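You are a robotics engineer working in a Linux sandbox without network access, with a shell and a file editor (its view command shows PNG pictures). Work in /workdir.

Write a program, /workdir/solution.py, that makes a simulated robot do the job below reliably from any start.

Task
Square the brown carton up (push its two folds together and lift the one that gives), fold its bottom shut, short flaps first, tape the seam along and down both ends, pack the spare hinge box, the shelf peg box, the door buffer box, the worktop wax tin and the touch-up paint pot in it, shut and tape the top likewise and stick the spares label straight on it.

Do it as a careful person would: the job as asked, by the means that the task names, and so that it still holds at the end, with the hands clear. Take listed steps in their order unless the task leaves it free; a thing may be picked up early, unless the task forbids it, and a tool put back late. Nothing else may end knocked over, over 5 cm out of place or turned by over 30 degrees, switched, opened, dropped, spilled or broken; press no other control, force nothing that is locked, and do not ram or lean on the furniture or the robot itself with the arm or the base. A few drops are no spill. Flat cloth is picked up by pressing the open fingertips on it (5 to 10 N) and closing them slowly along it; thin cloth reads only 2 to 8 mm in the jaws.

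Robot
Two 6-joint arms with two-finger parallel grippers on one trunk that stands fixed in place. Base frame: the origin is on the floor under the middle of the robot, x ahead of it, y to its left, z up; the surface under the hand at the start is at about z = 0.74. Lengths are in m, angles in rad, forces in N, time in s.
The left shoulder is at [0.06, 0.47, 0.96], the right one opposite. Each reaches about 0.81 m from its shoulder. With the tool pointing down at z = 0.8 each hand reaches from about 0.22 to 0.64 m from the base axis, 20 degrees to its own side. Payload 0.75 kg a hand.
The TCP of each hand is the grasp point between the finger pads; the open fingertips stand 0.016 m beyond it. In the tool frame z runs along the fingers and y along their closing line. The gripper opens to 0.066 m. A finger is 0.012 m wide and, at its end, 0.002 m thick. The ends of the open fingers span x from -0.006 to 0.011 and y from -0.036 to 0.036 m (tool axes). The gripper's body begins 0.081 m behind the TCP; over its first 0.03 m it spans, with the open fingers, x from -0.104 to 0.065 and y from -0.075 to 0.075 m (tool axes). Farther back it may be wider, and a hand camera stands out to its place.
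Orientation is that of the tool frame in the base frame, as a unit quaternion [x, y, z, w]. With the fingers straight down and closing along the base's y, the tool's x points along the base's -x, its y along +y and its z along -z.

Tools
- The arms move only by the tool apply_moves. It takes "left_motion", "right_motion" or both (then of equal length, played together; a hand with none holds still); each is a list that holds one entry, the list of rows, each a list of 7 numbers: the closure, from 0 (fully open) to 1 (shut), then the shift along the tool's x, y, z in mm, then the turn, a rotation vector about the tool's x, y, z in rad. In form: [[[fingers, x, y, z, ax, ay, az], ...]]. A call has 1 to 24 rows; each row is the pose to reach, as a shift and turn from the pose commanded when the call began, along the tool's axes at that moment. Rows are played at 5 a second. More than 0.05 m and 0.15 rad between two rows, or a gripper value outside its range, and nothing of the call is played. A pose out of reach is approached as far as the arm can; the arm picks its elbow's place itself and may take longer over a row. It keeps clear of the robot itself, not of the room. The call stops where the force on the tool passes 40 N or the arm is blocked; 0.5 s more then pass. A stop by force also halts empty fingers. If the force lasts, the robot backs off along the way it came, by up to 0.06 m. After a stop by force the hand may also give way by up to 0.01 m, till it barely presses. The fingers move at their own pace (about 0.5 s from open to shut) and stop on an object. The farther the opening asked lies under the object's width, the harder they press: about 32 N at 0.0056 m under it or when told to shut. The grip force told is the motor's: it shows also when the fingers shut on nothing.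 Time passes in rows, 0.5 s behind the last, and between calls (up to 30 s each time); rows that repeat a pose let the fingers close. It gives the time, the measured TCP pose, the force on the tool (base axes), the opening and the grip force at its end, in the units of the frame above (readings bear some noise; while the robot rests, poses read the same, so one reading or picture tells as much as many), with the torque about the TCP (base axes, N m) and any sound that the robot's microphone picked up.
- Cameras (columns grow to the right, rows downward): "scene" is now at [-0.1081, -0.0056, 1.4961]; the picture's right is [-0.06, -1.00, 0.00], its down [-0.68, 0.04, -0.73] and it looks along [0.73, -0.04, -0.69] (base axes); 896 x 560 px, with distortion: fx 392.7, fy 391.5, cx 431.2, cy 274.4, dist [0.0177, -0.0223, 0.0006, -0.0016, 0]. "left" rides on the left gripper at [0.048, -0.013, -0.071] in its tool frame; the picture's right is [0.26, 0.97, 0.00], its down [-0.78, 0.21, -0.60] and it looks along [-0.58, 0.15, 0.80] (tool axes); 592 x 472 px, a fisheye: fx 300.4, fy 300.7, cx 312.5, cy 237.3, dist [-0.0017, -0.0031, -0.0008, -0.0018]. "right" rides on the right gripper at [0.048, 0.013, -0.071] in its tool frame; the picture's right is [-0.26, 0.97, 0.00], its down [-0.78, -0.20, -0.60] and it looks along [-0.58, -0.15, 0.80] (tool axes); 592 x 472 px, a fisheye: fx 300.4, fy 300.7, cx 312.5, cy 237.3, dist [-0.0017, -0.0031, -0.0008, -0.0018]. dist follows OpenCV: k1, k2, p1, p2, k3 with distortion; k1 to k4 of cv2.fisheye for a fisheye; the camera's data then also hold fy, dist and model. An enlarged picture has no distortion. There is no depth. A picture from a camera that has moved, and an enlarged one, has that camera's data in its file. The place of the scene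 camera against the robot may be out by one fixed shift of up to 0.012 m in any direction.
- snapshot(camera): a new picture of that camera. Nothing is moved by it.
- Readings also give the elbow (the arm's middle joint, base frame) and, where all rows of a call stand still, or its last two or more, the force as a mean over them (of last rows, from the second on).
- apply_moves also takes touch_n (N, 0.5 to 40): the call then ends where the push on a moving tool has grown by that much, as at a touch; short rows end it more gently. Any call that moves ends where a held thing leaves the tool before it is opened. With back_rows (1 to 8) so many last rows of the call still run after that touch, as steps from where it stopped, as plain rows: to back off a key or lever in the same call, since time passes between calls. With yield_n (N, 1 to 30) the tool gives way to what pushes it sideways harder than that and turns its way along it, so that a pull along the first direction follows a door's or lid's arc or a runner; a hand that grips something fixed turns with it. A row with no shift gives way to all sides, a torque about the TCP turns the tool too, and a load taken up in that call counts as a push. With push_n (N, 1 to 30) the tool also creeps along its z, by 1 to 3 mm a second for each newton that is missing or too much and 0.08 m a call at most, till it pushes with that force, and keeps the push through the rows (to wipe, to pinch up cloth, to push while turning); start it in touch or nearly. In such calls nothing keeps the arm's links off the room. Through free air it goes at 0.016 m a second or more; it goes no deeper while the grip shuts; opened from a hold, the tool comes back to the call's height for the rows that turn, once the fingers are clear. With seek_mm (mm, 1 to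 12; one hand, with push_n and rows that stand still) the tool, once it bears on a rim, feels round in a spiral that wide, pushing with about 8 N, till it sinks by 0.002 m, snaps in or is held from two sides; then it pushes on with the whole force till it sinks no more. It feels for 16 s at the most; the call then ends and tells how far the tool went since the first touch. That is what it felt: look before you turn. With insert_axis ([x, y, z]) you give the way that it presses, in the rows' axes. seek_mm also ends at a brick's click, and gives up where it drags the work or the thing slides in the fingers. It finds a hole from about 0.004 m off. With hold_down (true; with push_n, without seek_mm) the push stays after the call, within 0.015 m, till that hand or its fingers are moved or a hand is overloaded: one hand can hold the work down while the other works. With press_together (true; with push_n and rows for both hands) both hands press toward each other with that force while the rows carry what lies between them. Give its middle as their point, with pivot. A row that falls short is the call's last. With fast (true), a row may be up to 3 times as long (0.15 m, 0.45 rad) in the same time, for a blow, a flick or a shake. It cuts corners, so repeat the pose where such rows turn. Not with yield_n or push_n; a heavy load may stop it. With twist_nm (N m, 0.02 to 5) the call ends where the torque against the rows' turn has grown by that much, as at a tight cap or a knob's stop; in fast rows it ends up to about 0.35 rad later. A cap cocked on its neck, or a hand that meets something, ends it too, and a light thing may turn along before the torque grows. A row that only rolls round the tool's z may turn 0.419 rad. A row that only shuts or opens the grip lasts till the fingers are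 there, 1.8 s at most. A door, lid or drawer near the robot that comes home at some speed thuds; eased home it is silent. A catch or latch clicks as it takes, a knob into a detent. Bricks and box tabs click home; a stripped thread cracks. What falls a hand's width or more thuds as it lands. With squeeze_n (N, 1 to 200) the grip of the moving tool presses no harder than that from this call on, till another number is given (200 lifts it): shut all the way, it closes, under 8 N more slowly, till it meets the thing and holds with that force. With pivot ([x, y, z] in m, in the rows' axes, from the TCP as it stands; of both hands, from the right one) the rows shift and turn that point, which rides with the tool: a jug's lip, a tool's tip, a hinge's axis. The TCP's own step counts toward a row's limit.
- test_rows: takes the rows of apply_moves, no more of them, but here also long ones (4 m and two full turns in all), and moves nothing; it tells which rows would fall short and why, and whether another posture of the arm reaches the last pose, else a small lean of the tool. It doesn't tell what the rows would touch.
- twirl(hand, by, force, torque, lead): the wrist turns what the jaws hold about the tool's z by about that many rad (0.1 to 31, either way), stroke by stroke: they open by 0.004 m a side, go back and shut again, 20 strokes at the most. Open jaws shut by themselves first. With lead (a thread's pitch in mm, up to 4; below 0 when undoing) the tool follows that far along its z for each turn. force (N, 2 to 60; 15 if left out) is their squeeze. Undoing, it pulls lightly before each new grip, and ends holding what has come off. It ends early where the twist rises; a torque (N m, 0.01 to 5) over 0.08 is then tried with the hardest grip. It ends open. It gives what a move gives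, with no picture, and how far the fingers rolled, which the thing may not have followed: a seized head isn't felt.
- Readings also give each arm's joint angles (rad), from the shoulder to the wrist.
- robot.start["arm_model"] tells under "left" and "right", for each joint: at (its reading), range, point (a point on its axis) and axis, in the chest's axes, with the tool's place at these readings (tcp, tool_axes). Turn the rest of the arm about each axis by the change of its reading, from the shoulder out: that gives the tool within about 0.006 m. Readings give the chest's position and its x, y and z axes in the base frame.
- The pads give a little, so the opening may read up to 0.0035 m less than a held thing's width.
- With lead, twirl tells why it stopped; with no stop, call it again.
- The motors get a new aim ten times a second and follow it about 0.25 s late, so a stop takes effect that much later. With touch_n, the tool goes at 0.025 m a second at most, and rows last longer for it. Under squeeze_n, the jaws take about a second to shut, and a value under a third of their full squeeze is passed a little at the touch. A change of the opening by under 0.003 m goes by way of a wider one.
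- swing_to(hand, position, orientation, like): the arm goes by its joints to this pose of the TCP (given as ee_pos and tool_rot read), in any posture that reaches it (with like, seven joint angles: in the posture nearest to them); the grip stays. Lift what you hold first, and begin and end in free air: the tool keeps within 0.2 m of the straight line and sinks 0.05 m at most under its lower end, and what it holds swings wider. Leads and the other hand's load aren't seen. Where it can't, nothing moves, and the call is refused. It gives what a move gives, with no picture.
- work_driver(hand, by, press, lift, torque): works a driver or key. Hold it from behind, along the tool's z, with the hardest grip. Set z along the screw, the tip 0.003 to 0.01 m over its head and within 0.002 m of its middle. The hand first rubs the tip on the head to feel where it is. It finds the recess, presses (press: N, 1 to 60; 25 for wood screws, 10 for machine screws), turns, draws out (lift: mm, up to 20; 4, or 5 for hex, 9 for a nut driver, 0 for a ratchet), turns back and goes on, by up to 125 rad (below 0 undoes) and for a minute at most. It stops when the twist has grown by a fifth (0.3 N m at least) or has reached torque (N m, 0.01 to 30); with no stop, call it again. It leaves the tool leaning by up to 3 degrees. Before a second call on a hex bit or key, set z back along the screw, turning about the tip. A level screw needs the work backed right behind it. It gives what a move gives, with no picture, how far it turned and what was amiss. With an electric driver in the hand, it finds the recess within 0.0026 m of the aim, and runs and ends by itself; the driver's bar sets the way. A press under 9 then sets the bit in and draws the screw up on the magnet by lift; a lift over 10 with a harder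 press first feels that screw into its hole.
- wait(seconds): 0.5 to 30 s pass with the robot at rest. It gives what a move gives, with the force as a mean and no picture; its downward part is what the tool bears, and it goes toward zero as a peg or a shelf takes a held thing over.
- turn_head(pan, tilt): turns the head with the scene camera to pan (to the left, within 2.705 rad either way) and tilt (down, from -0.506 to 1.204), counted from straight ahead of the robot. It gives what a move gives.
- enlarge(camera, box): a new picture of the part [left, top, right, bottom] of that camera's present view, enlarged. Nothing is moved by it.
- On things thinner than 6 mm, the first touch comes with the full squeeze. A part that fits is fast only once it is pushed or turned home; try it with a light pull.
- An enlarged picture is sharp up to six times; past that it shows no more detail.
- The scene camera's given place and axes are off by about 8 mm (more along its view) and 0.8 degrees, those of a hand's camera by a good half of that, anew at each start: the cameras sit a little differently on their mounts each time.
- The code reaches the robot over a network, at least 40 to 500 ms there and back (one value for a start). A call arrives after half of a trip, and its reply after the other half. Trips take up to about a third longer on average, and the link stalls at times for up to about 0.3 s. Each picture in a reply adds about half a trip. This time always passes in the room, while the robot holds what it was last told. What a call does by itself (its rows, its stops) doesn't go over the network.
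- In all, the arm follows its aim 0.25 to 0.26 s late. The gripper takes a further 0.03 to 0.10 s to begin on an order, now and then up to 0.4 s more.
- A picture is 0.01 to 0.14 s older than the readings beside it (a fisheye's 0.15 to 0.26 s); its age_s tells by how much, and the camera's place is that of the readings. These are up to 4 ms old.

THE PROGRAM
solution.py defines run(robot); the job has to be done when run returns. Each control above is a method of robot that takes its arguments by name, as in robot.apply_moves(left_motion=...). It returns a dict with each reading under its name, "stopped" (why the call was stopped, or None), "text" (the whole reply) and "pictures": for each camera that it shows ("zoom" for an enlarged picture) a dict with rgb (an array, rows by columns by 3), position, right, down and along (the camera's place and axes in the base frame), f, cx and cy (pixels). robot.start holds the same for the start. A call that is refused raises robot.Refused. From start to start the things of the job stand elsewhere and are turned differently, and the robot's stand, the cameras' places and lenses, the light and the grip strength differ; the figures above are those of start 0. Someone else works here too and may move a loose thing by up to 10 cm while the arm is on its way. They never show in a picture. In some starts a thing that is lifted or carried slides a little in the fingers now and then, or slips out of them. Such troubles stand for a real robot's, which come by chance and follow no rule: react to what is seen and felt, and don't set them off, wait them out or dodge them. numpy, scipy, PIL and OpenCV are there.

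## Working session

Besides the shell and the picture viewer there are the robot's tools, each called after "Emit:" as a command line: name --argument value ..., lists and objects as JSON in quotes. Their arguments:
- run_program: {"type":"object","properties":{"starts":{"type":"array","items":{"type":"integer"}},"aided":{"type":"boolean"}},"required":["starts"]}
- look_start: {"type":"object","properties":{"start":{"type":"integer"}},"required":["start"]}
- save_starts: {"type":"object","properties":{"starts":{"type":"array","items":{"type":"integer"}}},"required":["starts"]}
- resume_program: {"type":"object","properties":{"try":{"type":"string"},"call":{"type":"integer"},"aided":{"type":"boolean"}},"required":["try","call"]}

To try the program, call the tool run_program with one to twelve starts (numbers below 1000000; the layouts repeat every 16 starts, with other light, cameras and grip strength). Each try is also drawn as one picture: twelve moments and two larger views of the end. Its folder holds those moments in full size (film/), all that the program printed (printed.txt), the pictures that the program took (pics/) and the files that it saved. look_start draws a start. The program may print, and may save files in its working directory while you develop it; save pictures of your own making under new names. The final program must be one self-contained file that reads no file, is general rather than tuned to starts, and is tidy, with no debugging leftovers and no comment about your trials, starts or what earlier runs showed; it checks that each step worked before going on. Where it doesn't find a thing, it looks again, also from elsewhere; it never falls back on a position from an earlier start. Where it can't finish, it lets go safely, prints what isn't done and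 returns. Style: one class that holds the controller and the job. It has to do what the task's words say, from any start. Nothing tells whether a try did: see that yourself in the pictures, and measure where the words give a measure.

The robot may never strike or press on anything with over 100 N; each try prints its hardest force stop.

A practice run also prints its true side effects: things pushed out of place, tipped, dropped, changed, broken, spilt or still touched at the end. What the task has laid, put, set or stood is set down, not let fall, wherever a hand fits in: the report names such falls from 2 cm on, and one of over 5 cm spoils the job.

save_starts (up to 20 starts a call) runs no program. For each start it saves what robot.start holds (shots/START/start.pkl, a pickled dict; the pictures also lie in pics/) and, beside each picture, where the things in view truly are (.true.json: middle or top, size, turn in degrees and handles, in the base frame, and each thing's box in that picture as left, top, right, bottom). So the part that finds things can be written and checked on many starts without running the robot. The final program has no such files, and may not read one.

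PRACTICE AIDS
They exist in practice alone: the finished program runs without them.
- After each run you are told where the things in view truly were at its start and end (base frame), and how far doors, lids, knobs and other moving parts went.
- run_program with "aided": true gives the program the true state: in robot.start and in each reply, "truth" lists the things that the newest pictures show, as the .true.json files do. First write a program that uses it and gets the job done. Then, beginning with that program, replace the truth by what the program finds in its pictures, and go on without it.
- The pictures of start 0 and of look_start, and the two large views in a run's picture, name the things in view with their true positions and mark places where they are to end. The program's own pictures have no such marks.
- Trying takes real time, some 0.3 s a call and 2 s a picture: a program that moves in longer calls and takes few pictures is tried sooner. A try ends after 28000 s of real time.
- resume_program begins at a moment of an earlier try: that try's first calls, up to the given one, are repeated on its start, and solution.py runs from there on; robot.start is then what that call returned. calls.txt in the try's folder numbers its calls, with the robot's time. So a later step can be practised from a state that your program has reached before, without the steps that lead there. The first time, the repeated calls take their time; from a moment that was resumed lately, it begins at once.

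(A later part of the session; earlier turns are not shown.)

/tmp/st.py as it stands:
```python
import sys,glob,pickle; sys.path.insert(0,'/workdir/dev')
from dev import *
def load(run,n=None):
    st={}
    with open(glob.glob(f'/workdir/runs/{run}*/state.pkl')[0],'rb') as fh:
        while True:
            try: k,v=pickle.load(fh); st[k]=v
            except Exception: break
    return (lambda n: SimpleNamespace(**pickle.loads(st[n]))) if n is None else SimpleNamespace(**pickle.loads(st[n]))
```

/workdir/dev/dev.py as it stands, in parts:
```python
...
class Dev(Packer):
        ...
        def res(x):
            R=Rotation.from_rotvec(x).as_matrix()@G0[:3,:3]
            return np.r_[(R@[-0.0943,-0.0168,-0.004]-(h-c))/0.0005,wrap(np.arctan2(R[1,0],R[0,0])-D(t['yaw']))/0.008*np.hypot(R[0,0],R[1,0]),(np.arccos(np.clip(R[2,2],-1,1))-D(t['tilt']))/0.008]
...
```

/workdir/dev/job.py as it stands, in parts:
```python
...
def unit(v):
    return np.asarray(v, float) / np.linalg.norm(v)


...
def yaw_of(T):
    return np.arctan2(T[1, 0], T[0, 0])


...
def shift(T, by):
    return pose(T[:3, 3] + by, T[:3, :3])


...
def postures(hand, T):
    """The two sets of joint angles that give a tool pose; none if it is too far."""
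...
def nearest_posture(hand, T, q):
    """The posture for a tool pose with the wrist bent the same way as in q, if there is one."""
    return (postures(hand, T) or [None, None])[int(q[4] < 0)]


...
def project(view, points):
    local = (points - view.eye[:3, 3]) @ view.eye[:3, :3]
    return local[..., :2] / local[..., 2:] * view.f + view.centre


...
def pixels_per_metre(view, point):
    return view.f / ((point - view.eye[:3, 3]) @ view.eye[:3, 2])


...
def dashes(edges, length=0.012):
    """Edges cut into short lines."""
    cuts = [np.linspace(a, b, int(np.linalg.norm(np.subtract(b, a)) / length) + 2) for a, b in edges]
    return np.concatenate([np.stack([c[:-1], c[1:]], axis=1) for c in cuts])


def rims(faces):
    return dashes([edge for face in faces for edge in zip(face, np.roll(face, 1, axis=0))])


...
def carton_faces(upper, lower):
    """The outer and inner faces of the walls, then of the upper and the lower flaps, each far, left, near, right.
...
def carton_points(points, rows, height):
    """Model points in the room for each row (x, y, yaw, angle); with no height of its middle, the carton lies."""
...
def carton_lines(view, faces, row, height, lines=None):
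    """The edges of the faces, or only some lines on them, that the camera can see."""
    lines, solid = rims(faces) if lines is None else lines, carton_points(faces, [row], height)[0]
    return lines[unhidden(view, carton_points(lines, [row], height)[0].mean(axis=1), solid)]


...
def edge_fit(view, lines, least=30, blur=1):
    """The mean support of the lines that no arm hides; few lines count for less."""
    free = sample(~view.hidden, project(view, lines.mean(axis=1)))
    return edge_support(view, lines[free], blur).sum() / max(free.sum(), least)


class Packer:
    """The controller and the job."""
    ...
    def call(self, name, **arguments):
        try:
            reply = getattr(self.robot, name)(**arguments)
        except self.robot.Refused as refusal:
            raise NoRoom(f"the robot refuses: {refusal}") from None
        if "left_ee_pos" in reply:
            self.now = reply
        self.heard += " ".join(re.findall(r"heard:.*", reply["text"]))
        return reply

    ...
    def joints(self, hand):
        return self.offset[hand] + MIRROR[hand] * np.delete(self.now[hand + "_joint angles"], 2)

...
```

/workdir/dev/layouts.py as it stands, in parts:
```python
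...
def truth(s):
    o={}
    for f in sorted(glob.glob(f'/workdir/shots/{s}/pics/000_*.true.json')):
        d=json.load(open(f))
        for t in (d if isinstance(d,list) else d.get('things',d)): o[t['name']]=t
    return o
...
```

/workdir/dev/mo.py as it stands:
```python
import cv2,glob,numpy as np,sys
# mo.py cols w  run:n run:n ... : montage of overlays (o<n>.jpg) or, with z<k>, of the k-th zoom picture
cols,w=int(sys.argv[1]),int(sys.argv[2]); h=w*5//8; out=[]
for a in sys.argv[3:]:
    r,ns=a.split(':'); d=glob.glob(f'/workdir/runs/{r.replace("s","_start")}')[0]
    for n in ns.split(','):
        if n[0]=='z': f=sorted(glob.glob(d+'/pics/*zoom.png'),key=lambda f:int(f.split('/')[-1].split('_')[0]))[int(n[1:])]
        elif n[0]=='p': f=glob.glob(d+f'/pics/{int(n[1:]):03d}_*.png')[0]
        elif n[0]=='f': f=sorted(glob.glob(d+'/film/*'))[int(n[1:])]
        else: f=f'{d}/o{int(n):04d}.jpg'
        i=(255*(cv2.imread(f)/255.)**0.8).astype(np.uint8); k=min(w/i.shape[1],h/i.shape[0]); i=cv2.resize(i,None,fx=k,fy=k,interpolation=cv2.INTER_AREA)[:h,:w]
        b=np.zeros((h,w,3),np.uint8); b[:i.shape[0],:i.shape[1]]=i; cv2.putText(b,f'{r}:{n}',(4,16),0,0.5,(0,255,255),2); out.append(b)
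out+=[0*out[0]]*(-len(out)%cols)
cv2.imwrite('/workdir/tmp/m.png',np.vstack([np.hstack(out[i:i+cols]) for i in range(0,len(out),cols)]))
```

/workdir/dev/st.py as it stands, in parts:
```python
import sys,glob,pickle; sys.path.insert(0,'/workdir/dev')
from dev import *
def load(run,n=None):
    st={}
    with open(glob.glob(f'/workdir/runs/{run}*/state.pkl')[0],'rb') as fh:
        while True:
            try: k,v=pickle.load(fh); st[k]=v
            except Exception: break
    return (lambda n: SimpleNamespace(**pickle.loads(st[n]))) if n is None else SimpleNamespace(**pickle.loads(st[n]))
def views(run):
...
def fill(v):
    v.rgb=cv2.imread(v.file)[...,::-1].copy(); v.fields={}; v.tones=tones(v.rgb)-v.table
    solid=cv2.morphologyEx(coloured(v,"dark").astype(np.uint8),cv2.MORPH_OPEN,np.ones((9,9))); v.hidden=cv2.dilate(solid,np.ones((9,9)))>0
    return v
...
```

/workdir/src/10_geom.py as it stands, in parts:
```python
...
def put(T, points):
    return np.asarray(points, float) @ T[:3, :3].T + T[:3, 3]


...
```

View /workdir/tmp/m.png

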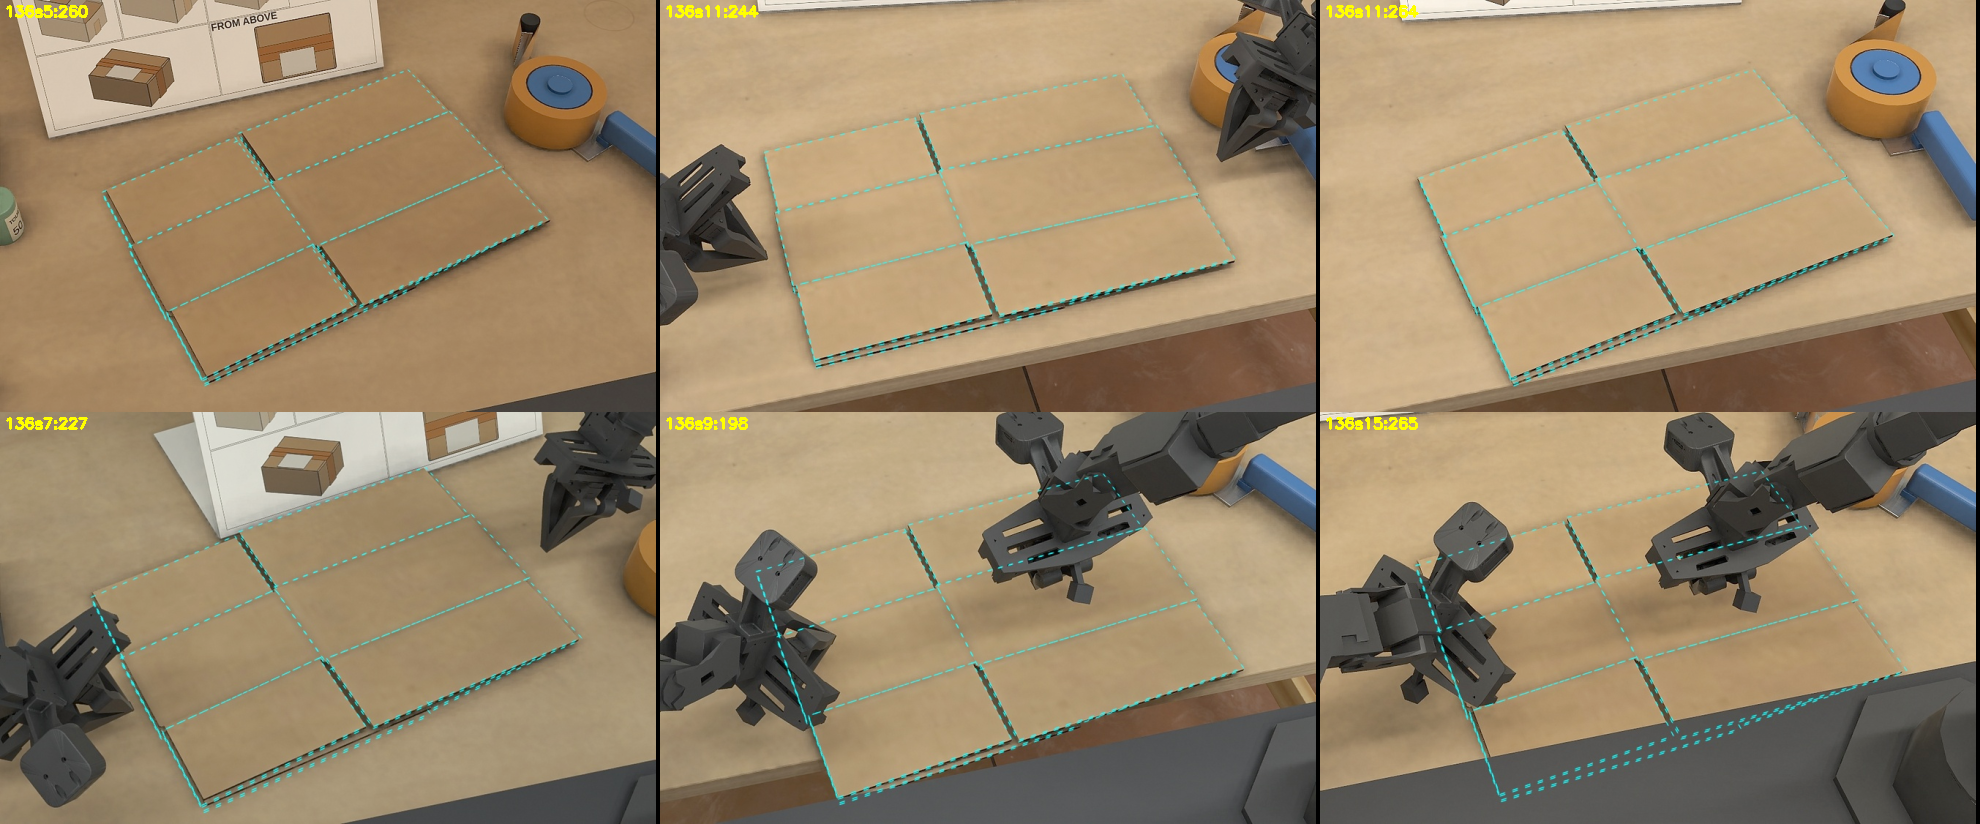

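```bash
cd /workdir; sed -n '/^def hand_balls/,/^def finger_ends/p' src/10_geom.py; cat > dev/rd.py <<'EOF'
import sys; sys.path.insert(0,'/workdir/dev')
from st import *
# rd.py run a b : readings per call
L=load(sys.argv[1].replace('s','_start'))
for n in range(int(sys.argv[2]),int(sys.argv[3])+1):
    p=Packer.__new__(Packer); p.__dict__.update(vars(L(n))); p.now=p._now; o=f'{n}'
    for h in HANDS:
        if np.linalg.norm(p.aim[h][:3,3]-PARKS[h])>0.02: o+=f" {h[0]}{(put(p.at(h),TIP*Z)*1000).round().astype(int).tolist()}e{(p.lag(h)*1000).round().astype(int).tolist()}F{np.round(p.now[h+'_ft_force']).astype(int).tolist()}P{p.push[h].round().astype(int).tolist()}".replace(', ',',')
    print(o,*re.findall(r"heard:.*",p.now['text']))
EOF
export OMP_NUM_THREADS=1; python3 dev/rd.py 136s9 199 200;  python3 dev/rd.py 136s9 225 226; python3 dev/rd.py 136s15 266 267; python3 dev/rd.py 136s5 242 243; python3 dev/rd.py 136s5 254 255; for k in 9 10 14 15; do echo -- $k; grep -B4 "long flaps have not" runs/136_start$k/log.txt | grep " C " | cut -c1-110 | head -5; done
```

```text
def hand_balls(closure):
    """The gripper as balls (x, y, z, radius) in the tool frame."""
    g = JAW / 2 * (1 - closure)
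    pairs = [(0.002, g + 0.002, 0.009, 0.007), (0.002, g + 0.007, -0.012, 0.012), (0, g + 0.012, -0.035, 0.018),
             (0, g + 0.014, -0.062, 0.024), (0, 0.047, -0.108, 0.031)]
    middle = [(0, 0, -0.11, 0.036), (0.05, 0, -0.08, 0.017), (-0.05, 0, -0.125, 0.022), (-0.083, 0, -0.108, 0.03),
              (0, 0, -0.155, 0.036), (0, 0, -HAND, 0.042)]
    return np.array([(x, k * y, z, r) for x, y, z, r in pairs for k in (1, -1)] + middle)


def finger_ends(T, gap=JAW):
199 l[350,-109,753]e[-5,-3,-1]F[-1,2,2]P[0,0,0] r[378,-309,754]e[0,1,5]F[-8,-4,23]P[0,0,0]
200 l[367,-101,753]e[-97,-51,-1]F[0,0,2]P[0,0,-7] r[386,-307,755]e[-95,-52,6]F[1,0,4]P[0,0,-7]
225 l[353,-101,756]e[-3,-2,1]F[-1,2,2]P[0,0,0] r[386,-304,755]e[1,-2,5]F[-8,-2,21]P[0,0,0]
226 l[462,-49,754]e[-1,1,-1]F[0,1,8]P[0,0,-7] r[480,-264,754]e[-1,-9,4]F[-10,-7,18]P[0,0,-7]
266 l[320,-151,755]e[2,-1,1]F[0,2,2]P[0,0,0] r[333,-356,754]e[-1,-1,5]F[-12,-6,35]P[0,0,0]
267 l[320,-151,752]e[-143,-100,-2]F[-1,1,1]P[0,0,-7] r[334,-356,756]e[-147,-101,6]F[0,-1,4]P[0,0,-7]
242 l[433,-50,757]e[0,-1,2]F[-2,2,1]P[0,0,0] r[488,-244,756]e[2,3,6]F[-4,-1,8]P[0,0,0]
243 l[463,-49,754]e[0,2,0]F[-2,2,8]P[0,0,-7] r[484,-249,756]e[3,5,6]F[4,4,6]P[0,0,-7]
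254 l[434,-49,757]e[1,-1,2]F[-1,1,2]P[0,0,0] r[487,-244,756]e[-1,2,6]F[-5,-3,11]P[0,0,0]
255 l[464,-49,755]e[1,1,1]F[-2,1,8]P[0,0,-7] r[485,-249,756]e[4,5,6]F[4,3,6]P[0,0,-7]
-- 9
[396] C 0.411 -0.148 47 88 f0.32 e3,-3,-0 w87.7 t90 |91/88 0/-0 92/89 -3/-1
[401] C 0.412 -0.151 47 88 f0.31 e5,-3,-0 w88.7 t90 |90/90 90/81 90/90 90/90
[406] C 0.409 -0.148 46 89 f0.27 e3,-4,-1 w88.7 t90 |90/91 90/88 90/92 45/90
[425] C 0.403 -0.142 46 88 f0.33 e3,-3,0 w88.0 t90 |90/89 54/51 90/89 74/53
[430] C 0.404 -0.144 46 88 f0.31 e4,-3,-0 w87.9 t90 |90/90 90/85 90/90 90/90
-- 10
[431] C 0.409 -0.145 47 88 f0.26 e2,-2,0 w87.7 t90 |90/90 46/90 90/90 44/90
[436] C 0.409 -0.145 47 88 f0.31 e2,-3,0 w87.7 t90 |90/90 90/90 90/90 90/90
[441] C 0.410 -0.146 47 88 f0.28 e3,-3,-0 w87.8 t90 |90/90 90/90 90/90 75/90
[459] C 0.408 -0.144 47 88 f0.25 e3,-4,-0 w87.8 t90 |90/90 -33/90 90/90 45/90
[464] C 0.409 -0.143 46 88 f0.30 e2,-3,-1 w87.8 t90 |90/90 90/90 90/90 90/90
-- 14
[393] C 0.411 -0.147 47 88 f0.31 e-1,-3,0 w87.7 t90 |96/88 -2/-1 97/93 -2/-1
[398] C 0.410 -0.148 47 89 f0.33 e-2,-2,-0 w88.6 t90 |90/90 90/82 90/93 90/90
[403] C 0.407 -0.145 47 89 f0.32 e-2,-2,0 w88.6 t90 |90/92 90/88 90/94 46/90
-- 15
[476] C 0.411 -0.147 47 88 f0.34 e3,-1,0 w87.7 t90 |91/88 0/-0 91/88 -3/-1
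[481] C 0.409 -0.147 47 87 f0.31 e4,-2,-0 w87.8 t90 |90/90 90/83 90/90 90/90
[486] C 0.405 -0.144 47 88 f0.28 e2,-0,0 w87.8 t90 |90/90 90/88 90/90 46/90
[504] C 0.402 -0.138 46 88 f0.30 e5,-1,0 w87.7 t90 |90/89 61/51 90/90 72/53
[509] C 0.401 -0.139 47 88 f0.34 e3,-2,-0 w87.7 t90 |90/90 90/88 90/90 90/90
```

```bash
cd /workdir; sed -n '/^def carton_lines/,$p' src/20_vision.py; python3 dev/mo.py 3 660 136s9:406 136s14:403 136s10:403,431 136s14:z-1 136s8:z-1; sed -n '/shut_long_flaps  /,$p' runs/136_start10/log.txt | cut -c1-120 | head -14
```

```text
def carton_lines(view, faces, row, height, lines=None):
    """The edges of the faces, or only some lines on them, that the camera can see."""
    lines, solid = rims(faces) if lines is None else lines, carton_points(faces, [row], height)[0]
    return lines[unhidden(view, carton_points(lines, [row], height)[0].mean(axis=1), solid)]


def fit_carton(view, faces, row, height, spread):
    """Where the carton is, within spread of row, and how well its edges that no arm hides fit there."""
    tries = int(np.clip(np.prod(1 + np.array(spread) / [0.008, 0.008, 0.06, 0.12]) * 2, 600, 20000))
    for stride, spread, tries in ((4, spread, tries), (1, np.minimum(spread, [0.005, 0.005, 0.04, 0.06]), 300)):
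        lines = carton_lines(view, faces, row, height)[::stride]
        row, _ = fit_edges(view, lambda rows: carton_points(lines, rows, height), row, spread, tries)
    return row, edge_fit(view, carton_points(lines, [row], height)[0])


def fit_flap(view, carton, row, k, spread):
    """The bend of an upper flap, within spread degrees of what it is thought to be.

    A creased short flap may stand anywhere; if its free edge does not show, it hangs inside its wall.
    """

    def fits(bend):
        faces = carton_faces(np.where(np.arange(4) == k, bend, carton.upper), carton.lower)
        flap = faces[8 + 2 * k:10 + 2 * k]
        seen = [carton_lines(view, faces, row, carton.height, lines) for lines in (dashes(flap[:, 2:]), rims(flap))]
        return [edge_fit(view, carton_points(lines, [row], carton.height)[0], least, 2) for lines, least in zip(seen, (20, 30))]

    creased = k in (NEAR, FAR) and carton.upper[k] > rad(80)
    bends = rad(np.arange(-8, 135, 1.5)) if creased else carton.upper[k] + rad(np.arange(-spread, spread + 1, 1.5))
    bend = max(bends[(bends > rad(-75)) & (bends < rad(135 if creased else 110))], key=lambda bend: sum(fits(bend)))
    return rad(160) if creased and fits(bend)[0] < 0.06 else bend


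def edge_fit(view, lines, least=30, blur=1):
    """The mean support of the lines that no arm hides; few lines count for less."""
    free = sample(~view.hidden, project(view, lines.mean(axis=1)))
    return edge_support(view, lines[free], blur).sum() / max(free.sum(), least)

== shut_long_flaps  [346] 655s
[354] Once more, because a move fell short: stopped in row 8 (right hand): the held thing left the tool; the commanded p
== see_gun  [374] 715s
== take_gun  [374] 715s
[375] C 0.410 -0.150 46 89 f0.33 e3,-4,-1 w89.1 t90 |90/89 90/82 90/90 90/84
[389] trim r [ 4. -4.  5.] 1 [-1.  0. -1.] -0.79
[396] trim l [ 6.  4. -9.] 1 [ 2.  0. -1.] 1.64
[401] C 0.410 -0.150 46 89 f0.02 e80,71,7 w87.7 t90 |90/- 90/- 90/90 90/90
[403] C 0.323 -0.233 39 88 f0.34 e2,-3,0 w87.7 t90 |90/- 90/- 90/90 90/90
[403] Drawing back, because the tape does not lie along the whole seam. shut_and_tape:1953 tape_seam:1745
[413] C 0.323 -0.232 39 88 f0.32 e3,-2,0 w87.7 t90 |90/- 46/- 90/90 44/90
== survey  [413] 810s
shelf peg bo [ 3.1 -3.2] 0.5; door buffer  [ 2.9 -3.5] 1.4; worktop wax  [ 3.3 -3.1] -76.0; label feeder [ 1.8 -4. ] -0.
[415] trim l [ 5. -1.  2.] 1 [-1.  0. -3.] 0.42
```

View /workdir/tmp/m.png

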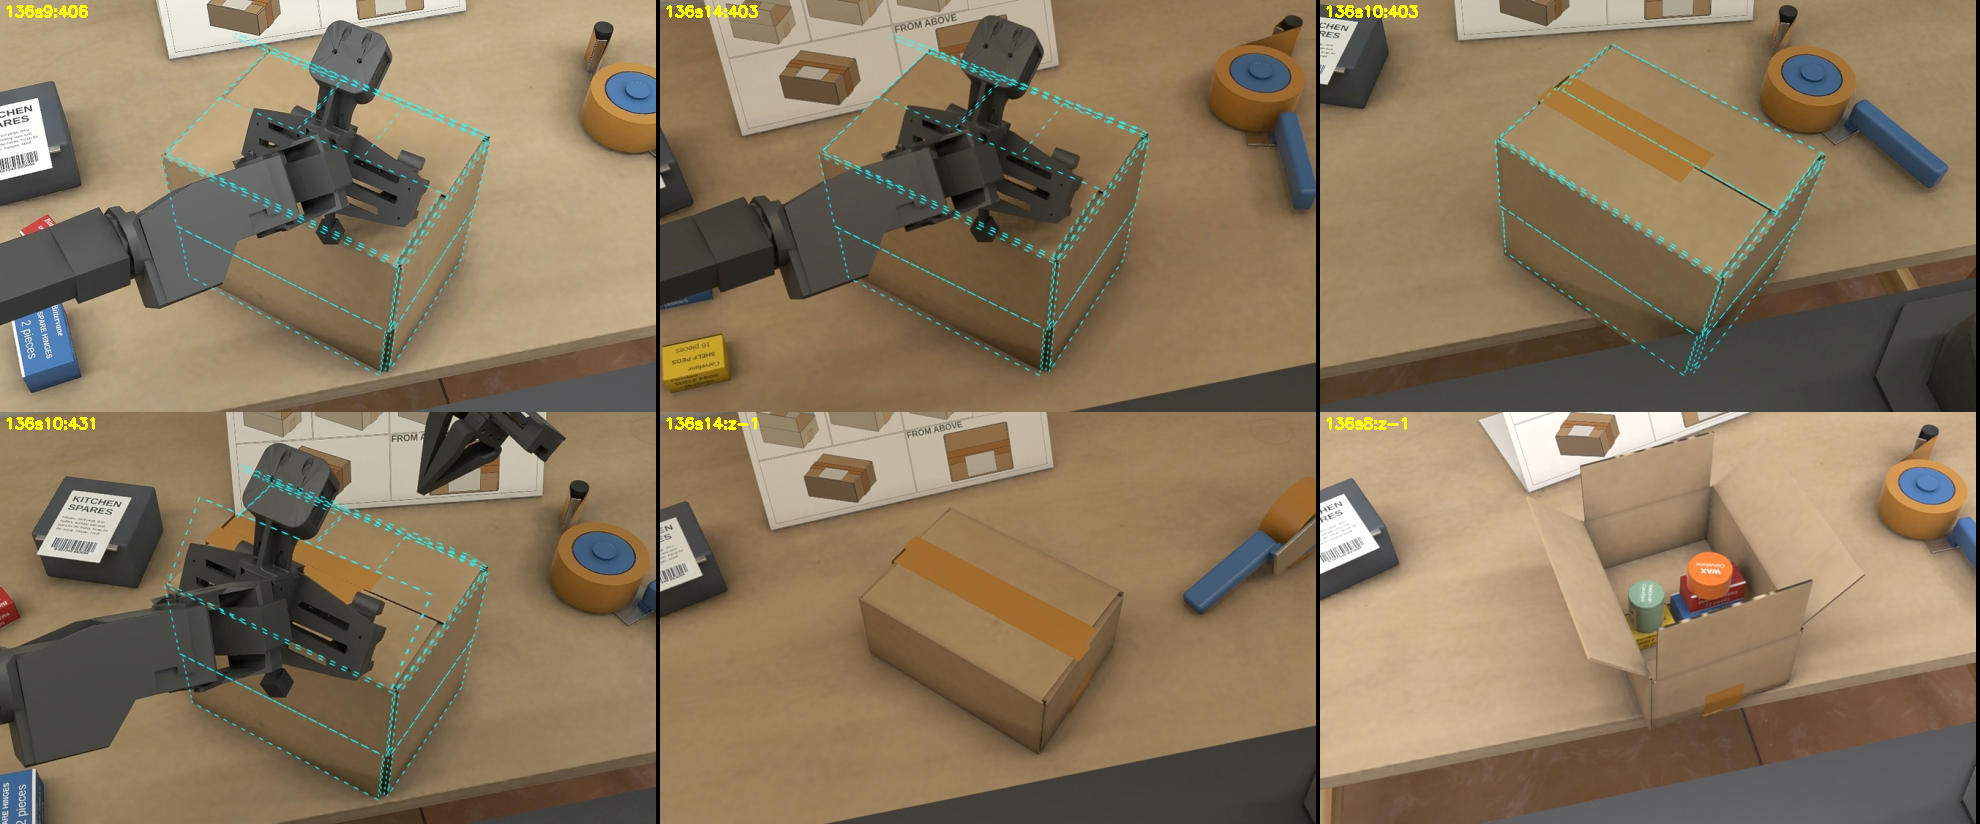

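```bash
cd /workdir; sed -n '/^def edge_field/,/^def fit_edges/p;/^def dashes/,/^def unhidden/p;/^def carton_faces/,/^def carton_points/p' src/20_vision.py; cat > /tmp/fl.py <<'EOF'
import sys; sys.path.insert(0,'/workdir/dev')
from st import *
import os
cases=[]
for d in sorted(glob.glob('/workdir/runs/136_*')+glob.glob('/workdir/runs/122_*')):
    run=os.path.basename(d)
    if run=='122_start1' or run=='136_start1': pass
    L=load(run+'/../'+run) if False else None
    st={}
    with open(d+'/state.pkl','rb') as fh:
        while True:
            try: k,v=pickle.load(fh); st[k]=v
            except Exception: break
    import st as S
    g=glob.glob; S.glob.glob=lambda p,_g=g: [d] if p.endswith(run+'*') else _g(p)
    V=views(run); S.glob.glob=g
    for n,v in V.items():
        if not os.path.exists(f'{d}/o{n:04d}.jpg') or n+1 not in st: continue
        c=pickle.loads(st[n+1])['carton']; c0=pickle.loads(st[n])['carton']
        if c.height is None or c0.height!=c.height: continue
        inv=c.height==INVERTED; names=('left','front','right','back') if inv else ('right','front','left','back')
        t=[v.truth.get(f'brown carton {m} {"bottom" if inv else "top"} flap',{}).get('now') for m in names]
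        cases.append((run,n,v,c,t))
pickle.dump(cases,open('/tmp/cases.pkl','wb')); print(len(cases))
EOF
python3 /tmp/fl.py
```

```text
def edge_field(view, blur):
    """Nearness to an edge, faint or strong, as harmonics of the edge's direction."""
    if not view.fields:
        light = np.log(cv2.GaussianBlur(view.rgb.astype(np.float32), (0, 0), 1.1) + 10)
        slope = cv2.Sobel(light, -1, 1, 0) + 1j * cv2.Sobel(light, -1, 0, 1)
        twice = (slope ** 2).sum(axis=-1).astype(np.complex64)
        power = np.abs(twice) + 1e-9
        twice /= power
        weight = power / (cv2.dilate(power, np.ones((5, 5))) + 12 * np.median(power)) * ~view.hidden
        view.fields[0] = np.dstack([twice.real, twice.imag, (twice ** 2).real, (twice ** 2).imag]) * weight[..., None]
    if blur not in view.fields:
        view.fields[blur] = cv2.GaussianBlur(view.fields[0], (0, 0), blur)
    return view.fields[blur]


def edge_support(view, lines, blur=1.0):
    """For short lines in the room (..., 2, 3), how well each lies on an edge of the picture: about 0 to 1."""
    ends = project(view, lines)
    across = (ends[..., 1, :] - ends[..., 0, :]) @ [1j, -1]
    twice = (across / (np.abs(across) + 1e-9)) ** 2
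    field = sample(edge_field(view, blur), ends.mean(axis=-2))
    return (field[..., 0] * twice.real + field[..., 1] * twice.imag
            + field[..., 2] * (twice ** 2).real + field[..., 3] * (twice ** 2).imag) * 0.6


def fit_edges(view, model, start, spread, tries=1500):
def dashes(edges, length=0.012):
    """Edges cut into short lines."""
    cuts = [np.linspace(a, b, int(np.linalg.norm(np.subtract(b, a)) / length) + 2) for a, b in edges]
    return np.concatenate([np.stack([c[:-1], c[1:]], axis=1) for c in cuts])


def rims(faces):
    return dashes([edge for face in faces for edge in zip(face, np.roll(face, 1, axis=0))])


def unhidden(view, points, faces):
def carton_faces(upper, lower):
    """The outer and inner faces of the walls, then of the upper and the lower flaps, each far, left, near, right.

    A corner is (a, b, height), and lies in the plan at the complex place a + b exp(i angle between the walls).
    """
    faces = []
    for end, bends in ((0, [0] * 4), (1, upper), (-1, lower)):
        for side, bend in enumerate(bends):
            long, way = side % 2, 1 if side < 2 else -1
            run, out = np.array([[1, 0, 0], [1j * way, 0, 0]] if long else [[0, 1, 0], [0, -1j * way, 0]])
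            middle = way * (WIDTH * Y if long else LENGTH * X)
            run = run * ((LENGTH if long else WIDTH) - 0.003 * abs(end))
            if end:
                root = middle + end * HINGE[long] * Z
                rise = FLAP * (end * np.cos(bend) * Z - np.sin(bend) * out)
                out = np.cos(bend) * out + end * np.sin(bend) * Z
            else:
                root, rise = middle - HINGE[long] * Z, 2 * HINGE[long] * Z
            face = np.array([root - run, root + run, root + run + rise, root - run + rise])
            faces += [face + BOARD * out, face]
    return np.array(faces)


def carton_points(points, rows, height):
401
```

```bash
cd /workdir; cat > /tmp/fl2.py <<'EOF'
import sys; sys.path.insert(0,'/workdir/dev')
from st import *
cases=pickle.load(open('/tmp/cases.pkl','rb'))
def curve(v,c,k,bends):
    out=[]
    for b in bends:
        faces=carton_faces(np.where(np.arange(4)==k,rad(b),c.upper),c.lower); flap=faces[8+2*k:10+2*k]
        H=project(v,carton_points(flap[0,:2],[c.row],c.height)[0]); nn=unit(np.array([[0,-1],[1,0]])@(H[1]-H[0])); r=[]
        for lines,least in ((dashes(flap[:,2:]),20),(rims(flap),30)):
            P=carton_points(carton_lines(v,faces,c.row,c.height,lines),[c.row],c.height)[0]
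            off=np.abs((project(v,P.mean(axis=1))-H[0])@nn)/pixels_per_metre(v,WORK+0.15*Z)
            r.append(edge_fit(v,P[off>0.005],least,2) if (off>0.005).any() else 0)
        out.append(r)
    return np.array(out)
B=np.arange(-20,79,1.5); res={}
for run,n,v,c,t in cases:
    for k in (1,3):
        if t[k] is not None and t[k]>30 and abs(np.degrees(c.row[2])-47)<8:
            if t[k]>78 and n%3: continue
            fill(v); cu=curve(v,c,k,B); i=cu.sum(axis=1).argmax(); v.fields={}
            res.setdefault((k,t[k]>78),[]).append(f'{run[-2:]}:{n} {t[k]:.0f}>{B[i]:.0f} {cu[i,0]:.2f},{cu[i,1]:.2f}')
for key,r in res.items():
    r.sort(key=lambda s:-sum(map(float,s.split()[-1].split(','))))
    print(key,len(r),'; '.join(r[:9] if key[1] else r))
EOF
OMP_NUM_THREADS=1 python3 /tmp/fl2.py
```

```text
(1, True) 26 t0:438 90>68 0.44,0.21; 14:510 90>70 0.45,0.20; t8:474 90>67 0.44,0.21; 10:459 90>64 0.30,0.16; 14:807 90>20 0.24,0.16; 10:441 90>36 0.20,0.15; 14:801 81>28 0.18,0.12; 15:552 84>16 0.18,0.12; 10:492 90>37 0.17,0.12
(3, True) 26 t8:474 90>76 0.29,0.22; 14:510 90>76 0.30,0.20; t0:438 90>76 0.27,0.19; 10:459 90>74 0.19,0.13; 10:441 90>76 0.17,0.11; t4:525 90>-5 0.13,0.11; 12:468 90>25 0.15,0.09; t6:426 90>46 0.13,0.09; 10:492 90>74 0.12,0.09
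(1, False) 10 14:425 52>61 0.46,0.36; 15:533 53>61 0.42,0.36; 14:444 52>52 0.35,0.38; 15:546 52>48 0.41,0.30; t9:454 52>61 0.40,0.31; 15:577 51>38 0.37,0.24; 15:504 51>42 0.36,0.24; t9:425 51>48 0.32,0.26; t9:469 52>48 0.32,0.23; t9:499 52>60 0.29,0.25
(3, False) 10 14:425 53>74 0.38,0.27; t9:454 53>76 0.34,0.27; 14:444 53>73 0.30,0.27; 15:546 53>73 0.31,0.26; 15:504 53>74 0.30,0.25; 15:577 53>74 0.30,0.25; t9:499 53>74 0.27,0.26; 15:533 53>74 0.29,0.22; t9:425 53>73 0.22,0.23; t9:469 53>54 0.22,0.23
```

```bash
cd /workdir; export OMP_NUM_THREADS=1; python3 dev/rd.py 136s10 378 388; cat > /tmp/t.py <<'EOF'
import sys; sys.path.insert(0,'/workdir/dev')
from st import *
L=load('136_start14'); calls=open('/workdir/runs/136_start14/calls.txt').read().split('\n')
for n in range(829,841):
    p=Packer.__new__(Packer); p.__dict__.update(vars(L(n))); p.now=p._now
    print(n,calls[n-1].split()[1:3] if 0 else calls[n-1][:34],'q',p.q['right'].round(2),'is',p.joints('right').round(2))
print(p.gun[:2,3],np.degrees(yaw_of(p.gun)),[q.round(2) for q in postures('right',shift(p.held['right'].home,0.08*Z))])
for run,n in (('136_start10',380),('136_start6',430),('136_start8',440),('136_start14',480)):
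    g=load(run,n).held['right'].grip; print(run,(g[:3,3]*1000).round(),round(np.degrees(np.arctan2(-g[2,2],g[0,2]))))
EOF
python3 /tmp/t.py
```

```text
378 l[373,-195,938]e[-13,-3,2]F[0,-3,6]P[0,0,-22] r[444,-90,1102]e[62,78,-31]F[5,5,-5]P[0,0,-7] heard: rip
379 l[366,-198,936]e[-20,-6,0]F[-2,-2,5]P[0,0,-22] r[385,-165,1127]e[4,3,-6]F[7,5,-2]P[0,0,-7] heard: rip
380 l[374,-122,991]e[-3,-7,48]F[0,-1,1]P[0,0,0] r[380,-171,1122]e[0,-2,-11]F[2,1,-4]P[0,0,-7]
381 l[371,-111,936]e[-6,3,0]F[-1,0,7]P[0,0,-24] r[380,-171,1121]e[-1,-2,-12]F[2,3,-4]P[0,0,-7]
382 l[373,-110,935]e[-4,4,-2]F[0,0,8]P[0,0,-24] r[284,-268,1113]e[73,79,-70]F[1,0,2]P[0,0,0] heard: rip, rip
383 l[373,-110,935]e[-4,4,-2]F[0,0,8]P[0,0,-24] r[199,-359,1070]e[-14,-14,-116]F[2,1,-1]P[0,0,0] heard: rip
384 l[373,-110,935]e[-4,4,-2]F[0,-1,8]P[0,0,-24] r[233,-324,1073]e[20,21,-113]F[0,1,9]P[0,0,0] heard: rip, rip
385 l[373,-110,935]e[-4,4,-2]F[0,-1,8]P[0,0,-24] r[213,-348,1183]e[3,0,0]F[-1,0,-6]P[0,0,0] heard: rip, rip
386 l[353,-98,1018]e[-3,-4,40]F[1,-3,-1]P[0,0,0] r[213,-348,1183]e[2,-1,0]F[0,0,-5]P[0,0,0]
387 l[353,-98,1019]e[-3,-3,41]F[1,-1,0]P[0,0,0] r[423,-698,951]e[2,-1,0]F[0,0,-2]P[0,0,0] heard: snap
388 l[353,-98,1019]e[-3,-3,41]F[1,-4,-1]P[0,0,0] r[444,-688,903]e[2,0,1]F[1,0,-4]P[0,0,0]
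829 829 1796.3 s apply_moves q [-0.15 -0.79  2.21  0.78  1.75  0.6 ] is [ 0.27 -0.48  2.29  0.84  1.17  0.59]
830 830 1801.7 s apply_moves q [-0.15 -0.79  2.21  0.78  1.75  0.6 ] is [-0.65 -0.79  2.77  0.93  1.72 -0.26]
831 831 1803.5 s apply_moves q [-0.15 -0.79  2.21  0.78  1.75  0.6 ] is [-0.85 -0.72  2.84  0.84  1.79 -0.54]
832 832 1808.2 s apply_moves q [-0.15 -0.79  2.21  0.78  1.75  0.6 ] is [-0.95 -0.9   2.49  0.78  2.19 -0.13]
833 833 1809.0 s apply_moves q [-0.15 -0.79  2.21  0.78  1.75  0.6 ] is [-0.95 -0.9   2.46  0.78  2.19 -0.1 ]
834 834 1811.3 s apply_moves q [-0.15 -0.79  2.21  0.78  1.75  0.6 ] is [-0.94 -0.89  2.46  0.78  2.19 -0.1 ]
835 835 1814.5 s apply_moves q [-0.07 -0.45  2.56  0.88  0.33 -0.27] is [-0.39 -0.43  2.76  1.68  0.61 -1.2 ]
836 836 1816.0 s apply_moves q [-0.34 -0.33  2.68  1.47  0.32 -0.98] is [-0.61 -0.13  2.8   1.96  0.71 -1.63]
837 837 1818.5 s apply_moves q [-0.29 -0.16  2.34  1.2   0.26 -1.  ] is [-0.53 -0.12  2.5   1.87  0.57 -1.72]
838 838 1820.2 s apply_moves q [-0.44 -0.06  2.42  1.44  0.28 -1.25] is [-0.63  0.09  2.51  1.96  0.62 -1.84]
839 839 1822.5 s apply_moves q [-0.61  0.    2.43  1.8   0.28 -1.4 ] is [-0.78  0.21  2.48  2.1   0.66 -1.77]
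840 840 1825.1 s apply_moves q [-0.57 -0.13  2.3   1.57 -0.23 -0.73] is [-0.8   0.01  2.42  2.86  0.28 -1.98]
[ 0.5585 -0.532 ] -16.960094758591303 [array([-0.03,  0.26,  2.44, -2.71,  0.53,  2.92]), array([-0.03,  0.26,  2.44,  0.43, -0.53, -0.22])]
136_start10 [-80. -17.  -2.] 27
136_start6 [-77. -17.  -4.] 29
136_start8 [-79. -17.  -4.] 30
136_start14 [-80. -17.  -6.] 28
```

```bash
cd /workdir; export OMP_NUM_THREADS=1; cat > /tmp/t.py <<'EOF'
import sys; sys.path.insert(0,'/workdir/dev')
from st import *
for run,a,b in (('136_start10',375,384),('136_start6',418,440),('136_start6',800,825),('136_start8',425,448),('136_start14',465,486),('136_start12',478,498)):
    L=load(run); o=[]
    for n in range(a,b):
        p=Packer.__new__(Packer); p.__dict__.update(vars(L(n))); p.now=p._now
        if p.push['left'][2]<-20: o.append(f"{n}:{(p.lag('left')*1000).round().astype(int).tolist()}F{np.round(p.now['left_ft_force']).astype(int).tolist()}".replace(' ','')); q=p
    print(run,*o); print('   lead',((q.sent['left'][:3,3]-q.at('left')[:3,3])*1000).round(),'q',q.q['left'].round(2),'cmd-q',(nearest_posture('left',q.sent['left'],q.q['left'])+q.offset['left']-q.joints('left')).round(3))
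print(q.now['text'][-700:])
EOF
python3 /tmp/t.py
```

```text
136_start10 377:[-2,2,4]F[1,-3,6] 378:[-13,-3,2]F[0,-3,6] 379:[-20,-6,0]F[-2,-2,5] 381:[-6,3,0]F[-1,0,7] 382:[-4,4,-2]F[0,0,8] 383:[-4,4,-2]F[0,0,8]
   lead [ -5.  12. -47.] q [-1.19  0.61  1.37  1.06  0.42 -1.27] cmd-q [ 0.007  0.05   0.032 -0.053  0.027  0.041]
136_start6 428:[0,4,-5]F[3,-6,21] 429:[0,4,-5]F[0,-5,22] 430:[0,4,-6]F[0,-4,23] 432:[1,5,-4]F[0,-3,24] 433:[1,6,-4]F[0,-3,26] 434:[1,6,-5]F[1,-2,25] 435:[1,7,-4]F[1,-1,25] 436:[1,7,-4]F[0,-2,25]
   lead [-13.   7. -44.] q [-1.19  0.59  1.4   1.08  0.42 -1.29] cmd-q [ 0.001  0.044  0.039 -0.036  0.012  0.009]
136_start6 810:[-1,3,-8]F[2,-6,17] 811:[-2,3,-9]F[2,-7,18] 812:[0,4,-8]F[-1,-2,19] 813:[-2,3,-8]F[0,-3,20] 815:[0,7,-7]F[1,-1,23] 816:[0,7,-8]F[1,-2,23] 817:[0,8,-8]F[0,-3,23] 818:[1,8,-7]F[1,-1,24] 819:[1,9,-8]F[1,-1,23]
   lead [-11.  13. -38.] q [-1.19  0.74  1.42 -1.66 -0.38  1.4 ] cmd-q [-0.003  0.04   0.033 -0.03   0.005  0.002]
136_start8 435:[-1,3,0]F[0,-2,23] 436:[-1,3,1]F[0,-2,23] 437:[-1,3,0]F[-1,-2,23] 439:[0,3,0]F[0,-3,27] 440:[-1,4,1]F[1,-3,28] 441:[-1,4,0]F[0,-2,28] 442:[0,5,0]F[-1,-1,27] 443:[0,5,0]F[0,-2,27]
   lead [ -2.  19. -51.] q [-1.19  0.59  1.4   1.08  0.42 -1.29] cmd-q [ 0.003  0.047  0.048 -0.017  0.009  0.001]
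136_start14 472:[0,3,-2]F[0,1,24] 473:[-2,3,-3]F[0,0,21] 474:[0,4,-2]F[0,1,22] 475:[0,4,-2]F[0,0,22] 477:[0,5,-2]F[2,-2,25] 478:[0,5,-1]F[0,-2,26] 479:[0,5,-1]F[1,-1,27] 480:[0,6,-1]F[0,-1,28] 481:[-1,6,-2]F[0,-1,27]
   lead [-19.   1. -44.] q [-1.19  0.59  1.4   1.09  0.41 -1.3 ] cmd-q [ 0.003  0.048  0.039 -0.032  0.011  0.019]
136_start12 489:[-1,2,0]F[1,-6,24] 490:[-1,2,-1]F[0,-3,25] 491:[-2,1,-1]F[1,-3,24] 493:[0,4,0]F[1,-4,27] 494:[0,4,1]F[2,-3,28] 495:[0,5,1]F[1,-2,27] 496:[-1,5,1]F[0,-2,26] 497:[-1,5,1]F[1,-2,28]
   lead [ 22.  40. -59.] q [-1.2   0.6   1.38  1.07  0.43 -1.29] cmd-q [ 0.003  0.05   0.04  -0.042  0.018  0.019]
0.0661
left_finger_force: 0.1
left_joint angles: [1.148, 0.579, 0.0, 1.415, -1.009, 0.454, 1.335]
left_elbow: [0.1464, 0.2754, 1.1826]
right_ee_pos: [0.2236, -0.3694, 1.19]
right_tool_rot: [0.216, 0.891, 0.368, -0.153]
right_ft_force: [-0.9, 0.6, -5.4]
right_moment: [-0.24, 0.16, -0.04]
right_finger_gap: 0.0232
right_finger_force: 29.5
right_joint angles: [-0.229, -0.524, 0.0, 1.836, 0.855, 2.026, 0.565]
right_elbow: [-0.039, -0.4467, 1.249]
right joints allow a turn about the tool's z of: [2.443, -3.491]
chest position: [-0.0002, 0.0, 0.9599]
chest axes: [[1.0, 0.0, 0.0003], [0.0, 1.0, 0.0], [-0.0003, 0.0, 1.0]]
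head pan, tilt: [-0.22, 0.899]
heard: snap
stops so far: 1, the hardest at 44 N
```

```bash
cd /workdir; export OMP_NUM_THREADS=1; python3 dev/rd.py 136s14 814 840 | sed 's/ l\[[^ ]* / /' | cut -c1-100; python3 dev/rd.py 136s10 352 356 | sed 's/ r\[[^ ]*//'; python3 - <<'EOF'
import sys; sys.path.insert(0,'/workdir/dev')
from st import *
print(load('136_start10',354)._now['text'][:330])
L=load('136_start14')
for n in range(814,836): print(n,L(n).q['right'].round(2),(L(n).offset['right']+np.delete(L(n)._now['right_joint angles'],2)).round(2),[l[:100] for l in L(n)._now['text'].split('\n') if 'short' in l or 'clear' in l])
EOF
```

```text
814 r[492,-528,756]e[0,1,0]F[-2,-1,2]P[0,0,0]
815 r[494,-527,913]e[2,3,-3]F[0,1,-5]P[0,0,0]
816 r[599,-351,1132]e[1,2,-2]F[0,1,-6]P[0,0,0]
817 r[428,-205,1169]e[2,0,0]F[0,1,-3]P[0,0,0]
818 r[428,-205,1169]e[2,0,0]F[0,1,-3]P[0,0,0]
819 r[409,-158,1169]e[1,2,0]F[2,1,-3]P[0,0,0]
820 r[409,-158,1169]e[1,2,0]F[2,1,-3]P[0,0,0]
821 r[409,-158,1169]e[1,2,0]F[2,1,-3]P[0,0,0]
822 r[442,-71,1093]e[0,-1,3]F[-3,-3,-5]P[0,0,0]
823 r[441,-70,1093]e[0,0,3]F[-2,-2,-5]P[0,0,0]
824 r[433,-85,1019]e[64,81,-35]F[6,5,-4]P[0,0,-7] heard: rip
825 r[371,-162,1053]e[3,3,-1]F[3,2,4]P[0,0,-7] heard: rip, rip, rip
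826 r[366,-166,1053]e[-1,-1,-1]F[3,2,3]P[0,0,-7] heard: rip
827 r[366,-167,1054]e[-2,-1,0]F[1,2,3]P[0,0,-7]
828 r[366,-167,1054]e[-2,-2,0]F[1,2,3]P[0,0,-7]
829 r[270,-260,1036]e[79,78,-68]F[1,1,2]P[0,0,0] heard: rip, rip
830 r[183,-349,991]e[-11,-13,-117]F[1,1,-3]P[0,0,0] heard: rip, rip
831 r[172,-359,972]e[-22,-23,-136]F[1,0,-2]P[0,0,0]
832 r[146,-378,1066]e[-47,-41,-40]F[0,1,-6]P[0,0,0] heard: snap
833 r[148,-380,1071]e[-45,-43,-35]F[0,1,-6]P[0,0,0]
834 r[148,-380,1071]e[-45,-43,-35]F[-2,1,-6]P[0,0,0]
835 r[372,-463,941]e[-27,-26,-21]F[0,-2,-2]P[0,0,0]
836 r[362,-523,876]e[-20,-12,-30]F[-2,1,-3]P[0,0,0]
837 r[446,-566,940]e[-30,-29,-22]F[1,0,-6]P[0,0,0]
838 r[430,-596,871]e[-15,-14,-29]F[-2,1,1]P[0,0,0]
839 r[416,-661,848]e[-10,-11,-38]F[1,1,-2]P[0,0,0]
840 r[375,-772,909]e[-32,-25,-67]F[0,-2,-6]P[0,0,0]
352 l[384,-190,934]e[-2,1,-2]F[1,-3,16]P[0,0,-16]
353 l[384,-190,934]e[-2,1,-2]F[0,-3,17]P[0,0,-16]
354 l[384,-191,936]e[-2,1,-1]F[0,2,3]P[0,0,-16]
355 l[384,-191,937]e[-2,1,1]F[0,0,2]P[0,0,-16]
356 l[384,-191,937]e[-2,1,1]F[0,0,4]P[0,0,-16]
clock: 732.7
left_ee_pos: [0.3689, -0.1833, 0.9476]
left_tool_rot: [0.337, 0.807, -0.154, 0.459]
left_ft_force: [-0.5, 1.6, 3.2]
left_moment: [-0.11, 0.02, -0.03]
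left_finger_gap: 0.0659
left_finger_force: 0.1
left_joint angles: [1.248, 0.916, 0.0, 0.796, -0.791, 0.646, 0.906]
left_elbow: [0.148, 0.2091, 1.0949]
right_ee_pos: [0
814 [-0.03  0.58  2.4   0.3  -0.78 -0.06] [-0.03  0.58  2.39  0.31 -0.79 -0.06] []
815 [-0.03 -0.01  2.39  0.91 -0.27 -0.74] [-0.03  0.01  2.39  0.87 -0.28 -0.7 ] []
816 [ 0.14 -0.02  1.78  0.87  0.24 -0.07] [ 0.15 -0.01  1.77  0.84  0.24 -0.04] []
817 [0.26 0.16 1.2  0.83 1.61 0.96] [0.27 0.16 1.19 0.83 1.61 0.95] []
818 [0.26 0.16 1.2  0.83 1.61 0.96] [0.27 0.16 1.19 0.83 1.61 0.95] []
819 [ 0.51 -0.1   1.51  0.54  1.07  1.52] [ 0.52 -0.09  1.5   0.54  1.07  1.51] []
820 [ 0.51 -0.1   1.51  0.54  1.07  1.52] [ 0.52 -0.09  1.5   0.54  1.07  1.51] []
821 [ 0.51 -0.1   1.51  0.54  1.07  1.52] [ 0.52 -0.09  1.5   0.54  1.07  1.51] []
822 [0.63 0.26 1.27 0.55 1.07 1.29] [0.63 0.25 1.27 0.55 1.07 1.28] []
823 [0.63 0.26 1.27 0.55 1.07 1.29] [0.63 0.25 1.27 0.56 1.08 1.27] []
824 [0.49 0.01 1.69 0.65 1.21 0.99] [0.61 0.33 1.35 0.56 1.13 1.27] []
825 [0.49 0.01 1.69 0.65 1.21 0.99] [0.5  0.02 1.68 0.66 1.2  0.98] []
826 [0.49 0.01 1.69 0.65 1.21 0.99] [0.49 0.   1.69 0.66 1.21 0.98] []
827 [0.49 0.01 1.69 0.65 1.21 0.99] [0.49 0.   1.7  0.66 1.22 0.98] []
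828 [0.49 0.01 1.69 0.65 1.21 0.99] [0.49 0.   1.7  0.66 1.22 0.98] []
829 [-0.15 -0.79  2.21  0.78  1.75  0.6 ] [ 0.27 -0.48  2.29  0.84  1.17  0.59] []
830 [-0.15 -0.79  2.21  0.78  1.75  0.6 ] [-0.65 -0.79  2.77  0.93  1.72 -0.26] []
831 [-0.15 -0.79  2.21  0.78  1.75  0.6 ] [-0.85 -0.72  2.84  0.84  1.79 -0.54] ['right hand out of reach, approached as far as the arm can: row 6 (row 6: the arm would meet the robo']
832 [-0.15 -0.79  2.21  0.78  1.75  0.6 ] [-0.95 -0.9   2.49  0.78  2.19 -0.13] ['right hand out of reach, approached as far as the arm can: row 20 (row 20: joint 5 at its end (1 is ']
833 [-0.15 -0.79  2.21  0.78  1.75  0.6 ] [-0.95 -0.9   2.46  0.78  2.19 -0.1 ] []
834 [-0.15 -0.79  2.21  0.78  1.75  0.6 ] [-0.94 -0.89  2.46  0.78  2.19 -0.1 ] []
835 [-0.07 -0.45  2.56  0.88  0.33 -0.27] [-0.39 -0.43  2.76  1.68  0.61 -1.2 ] []
```

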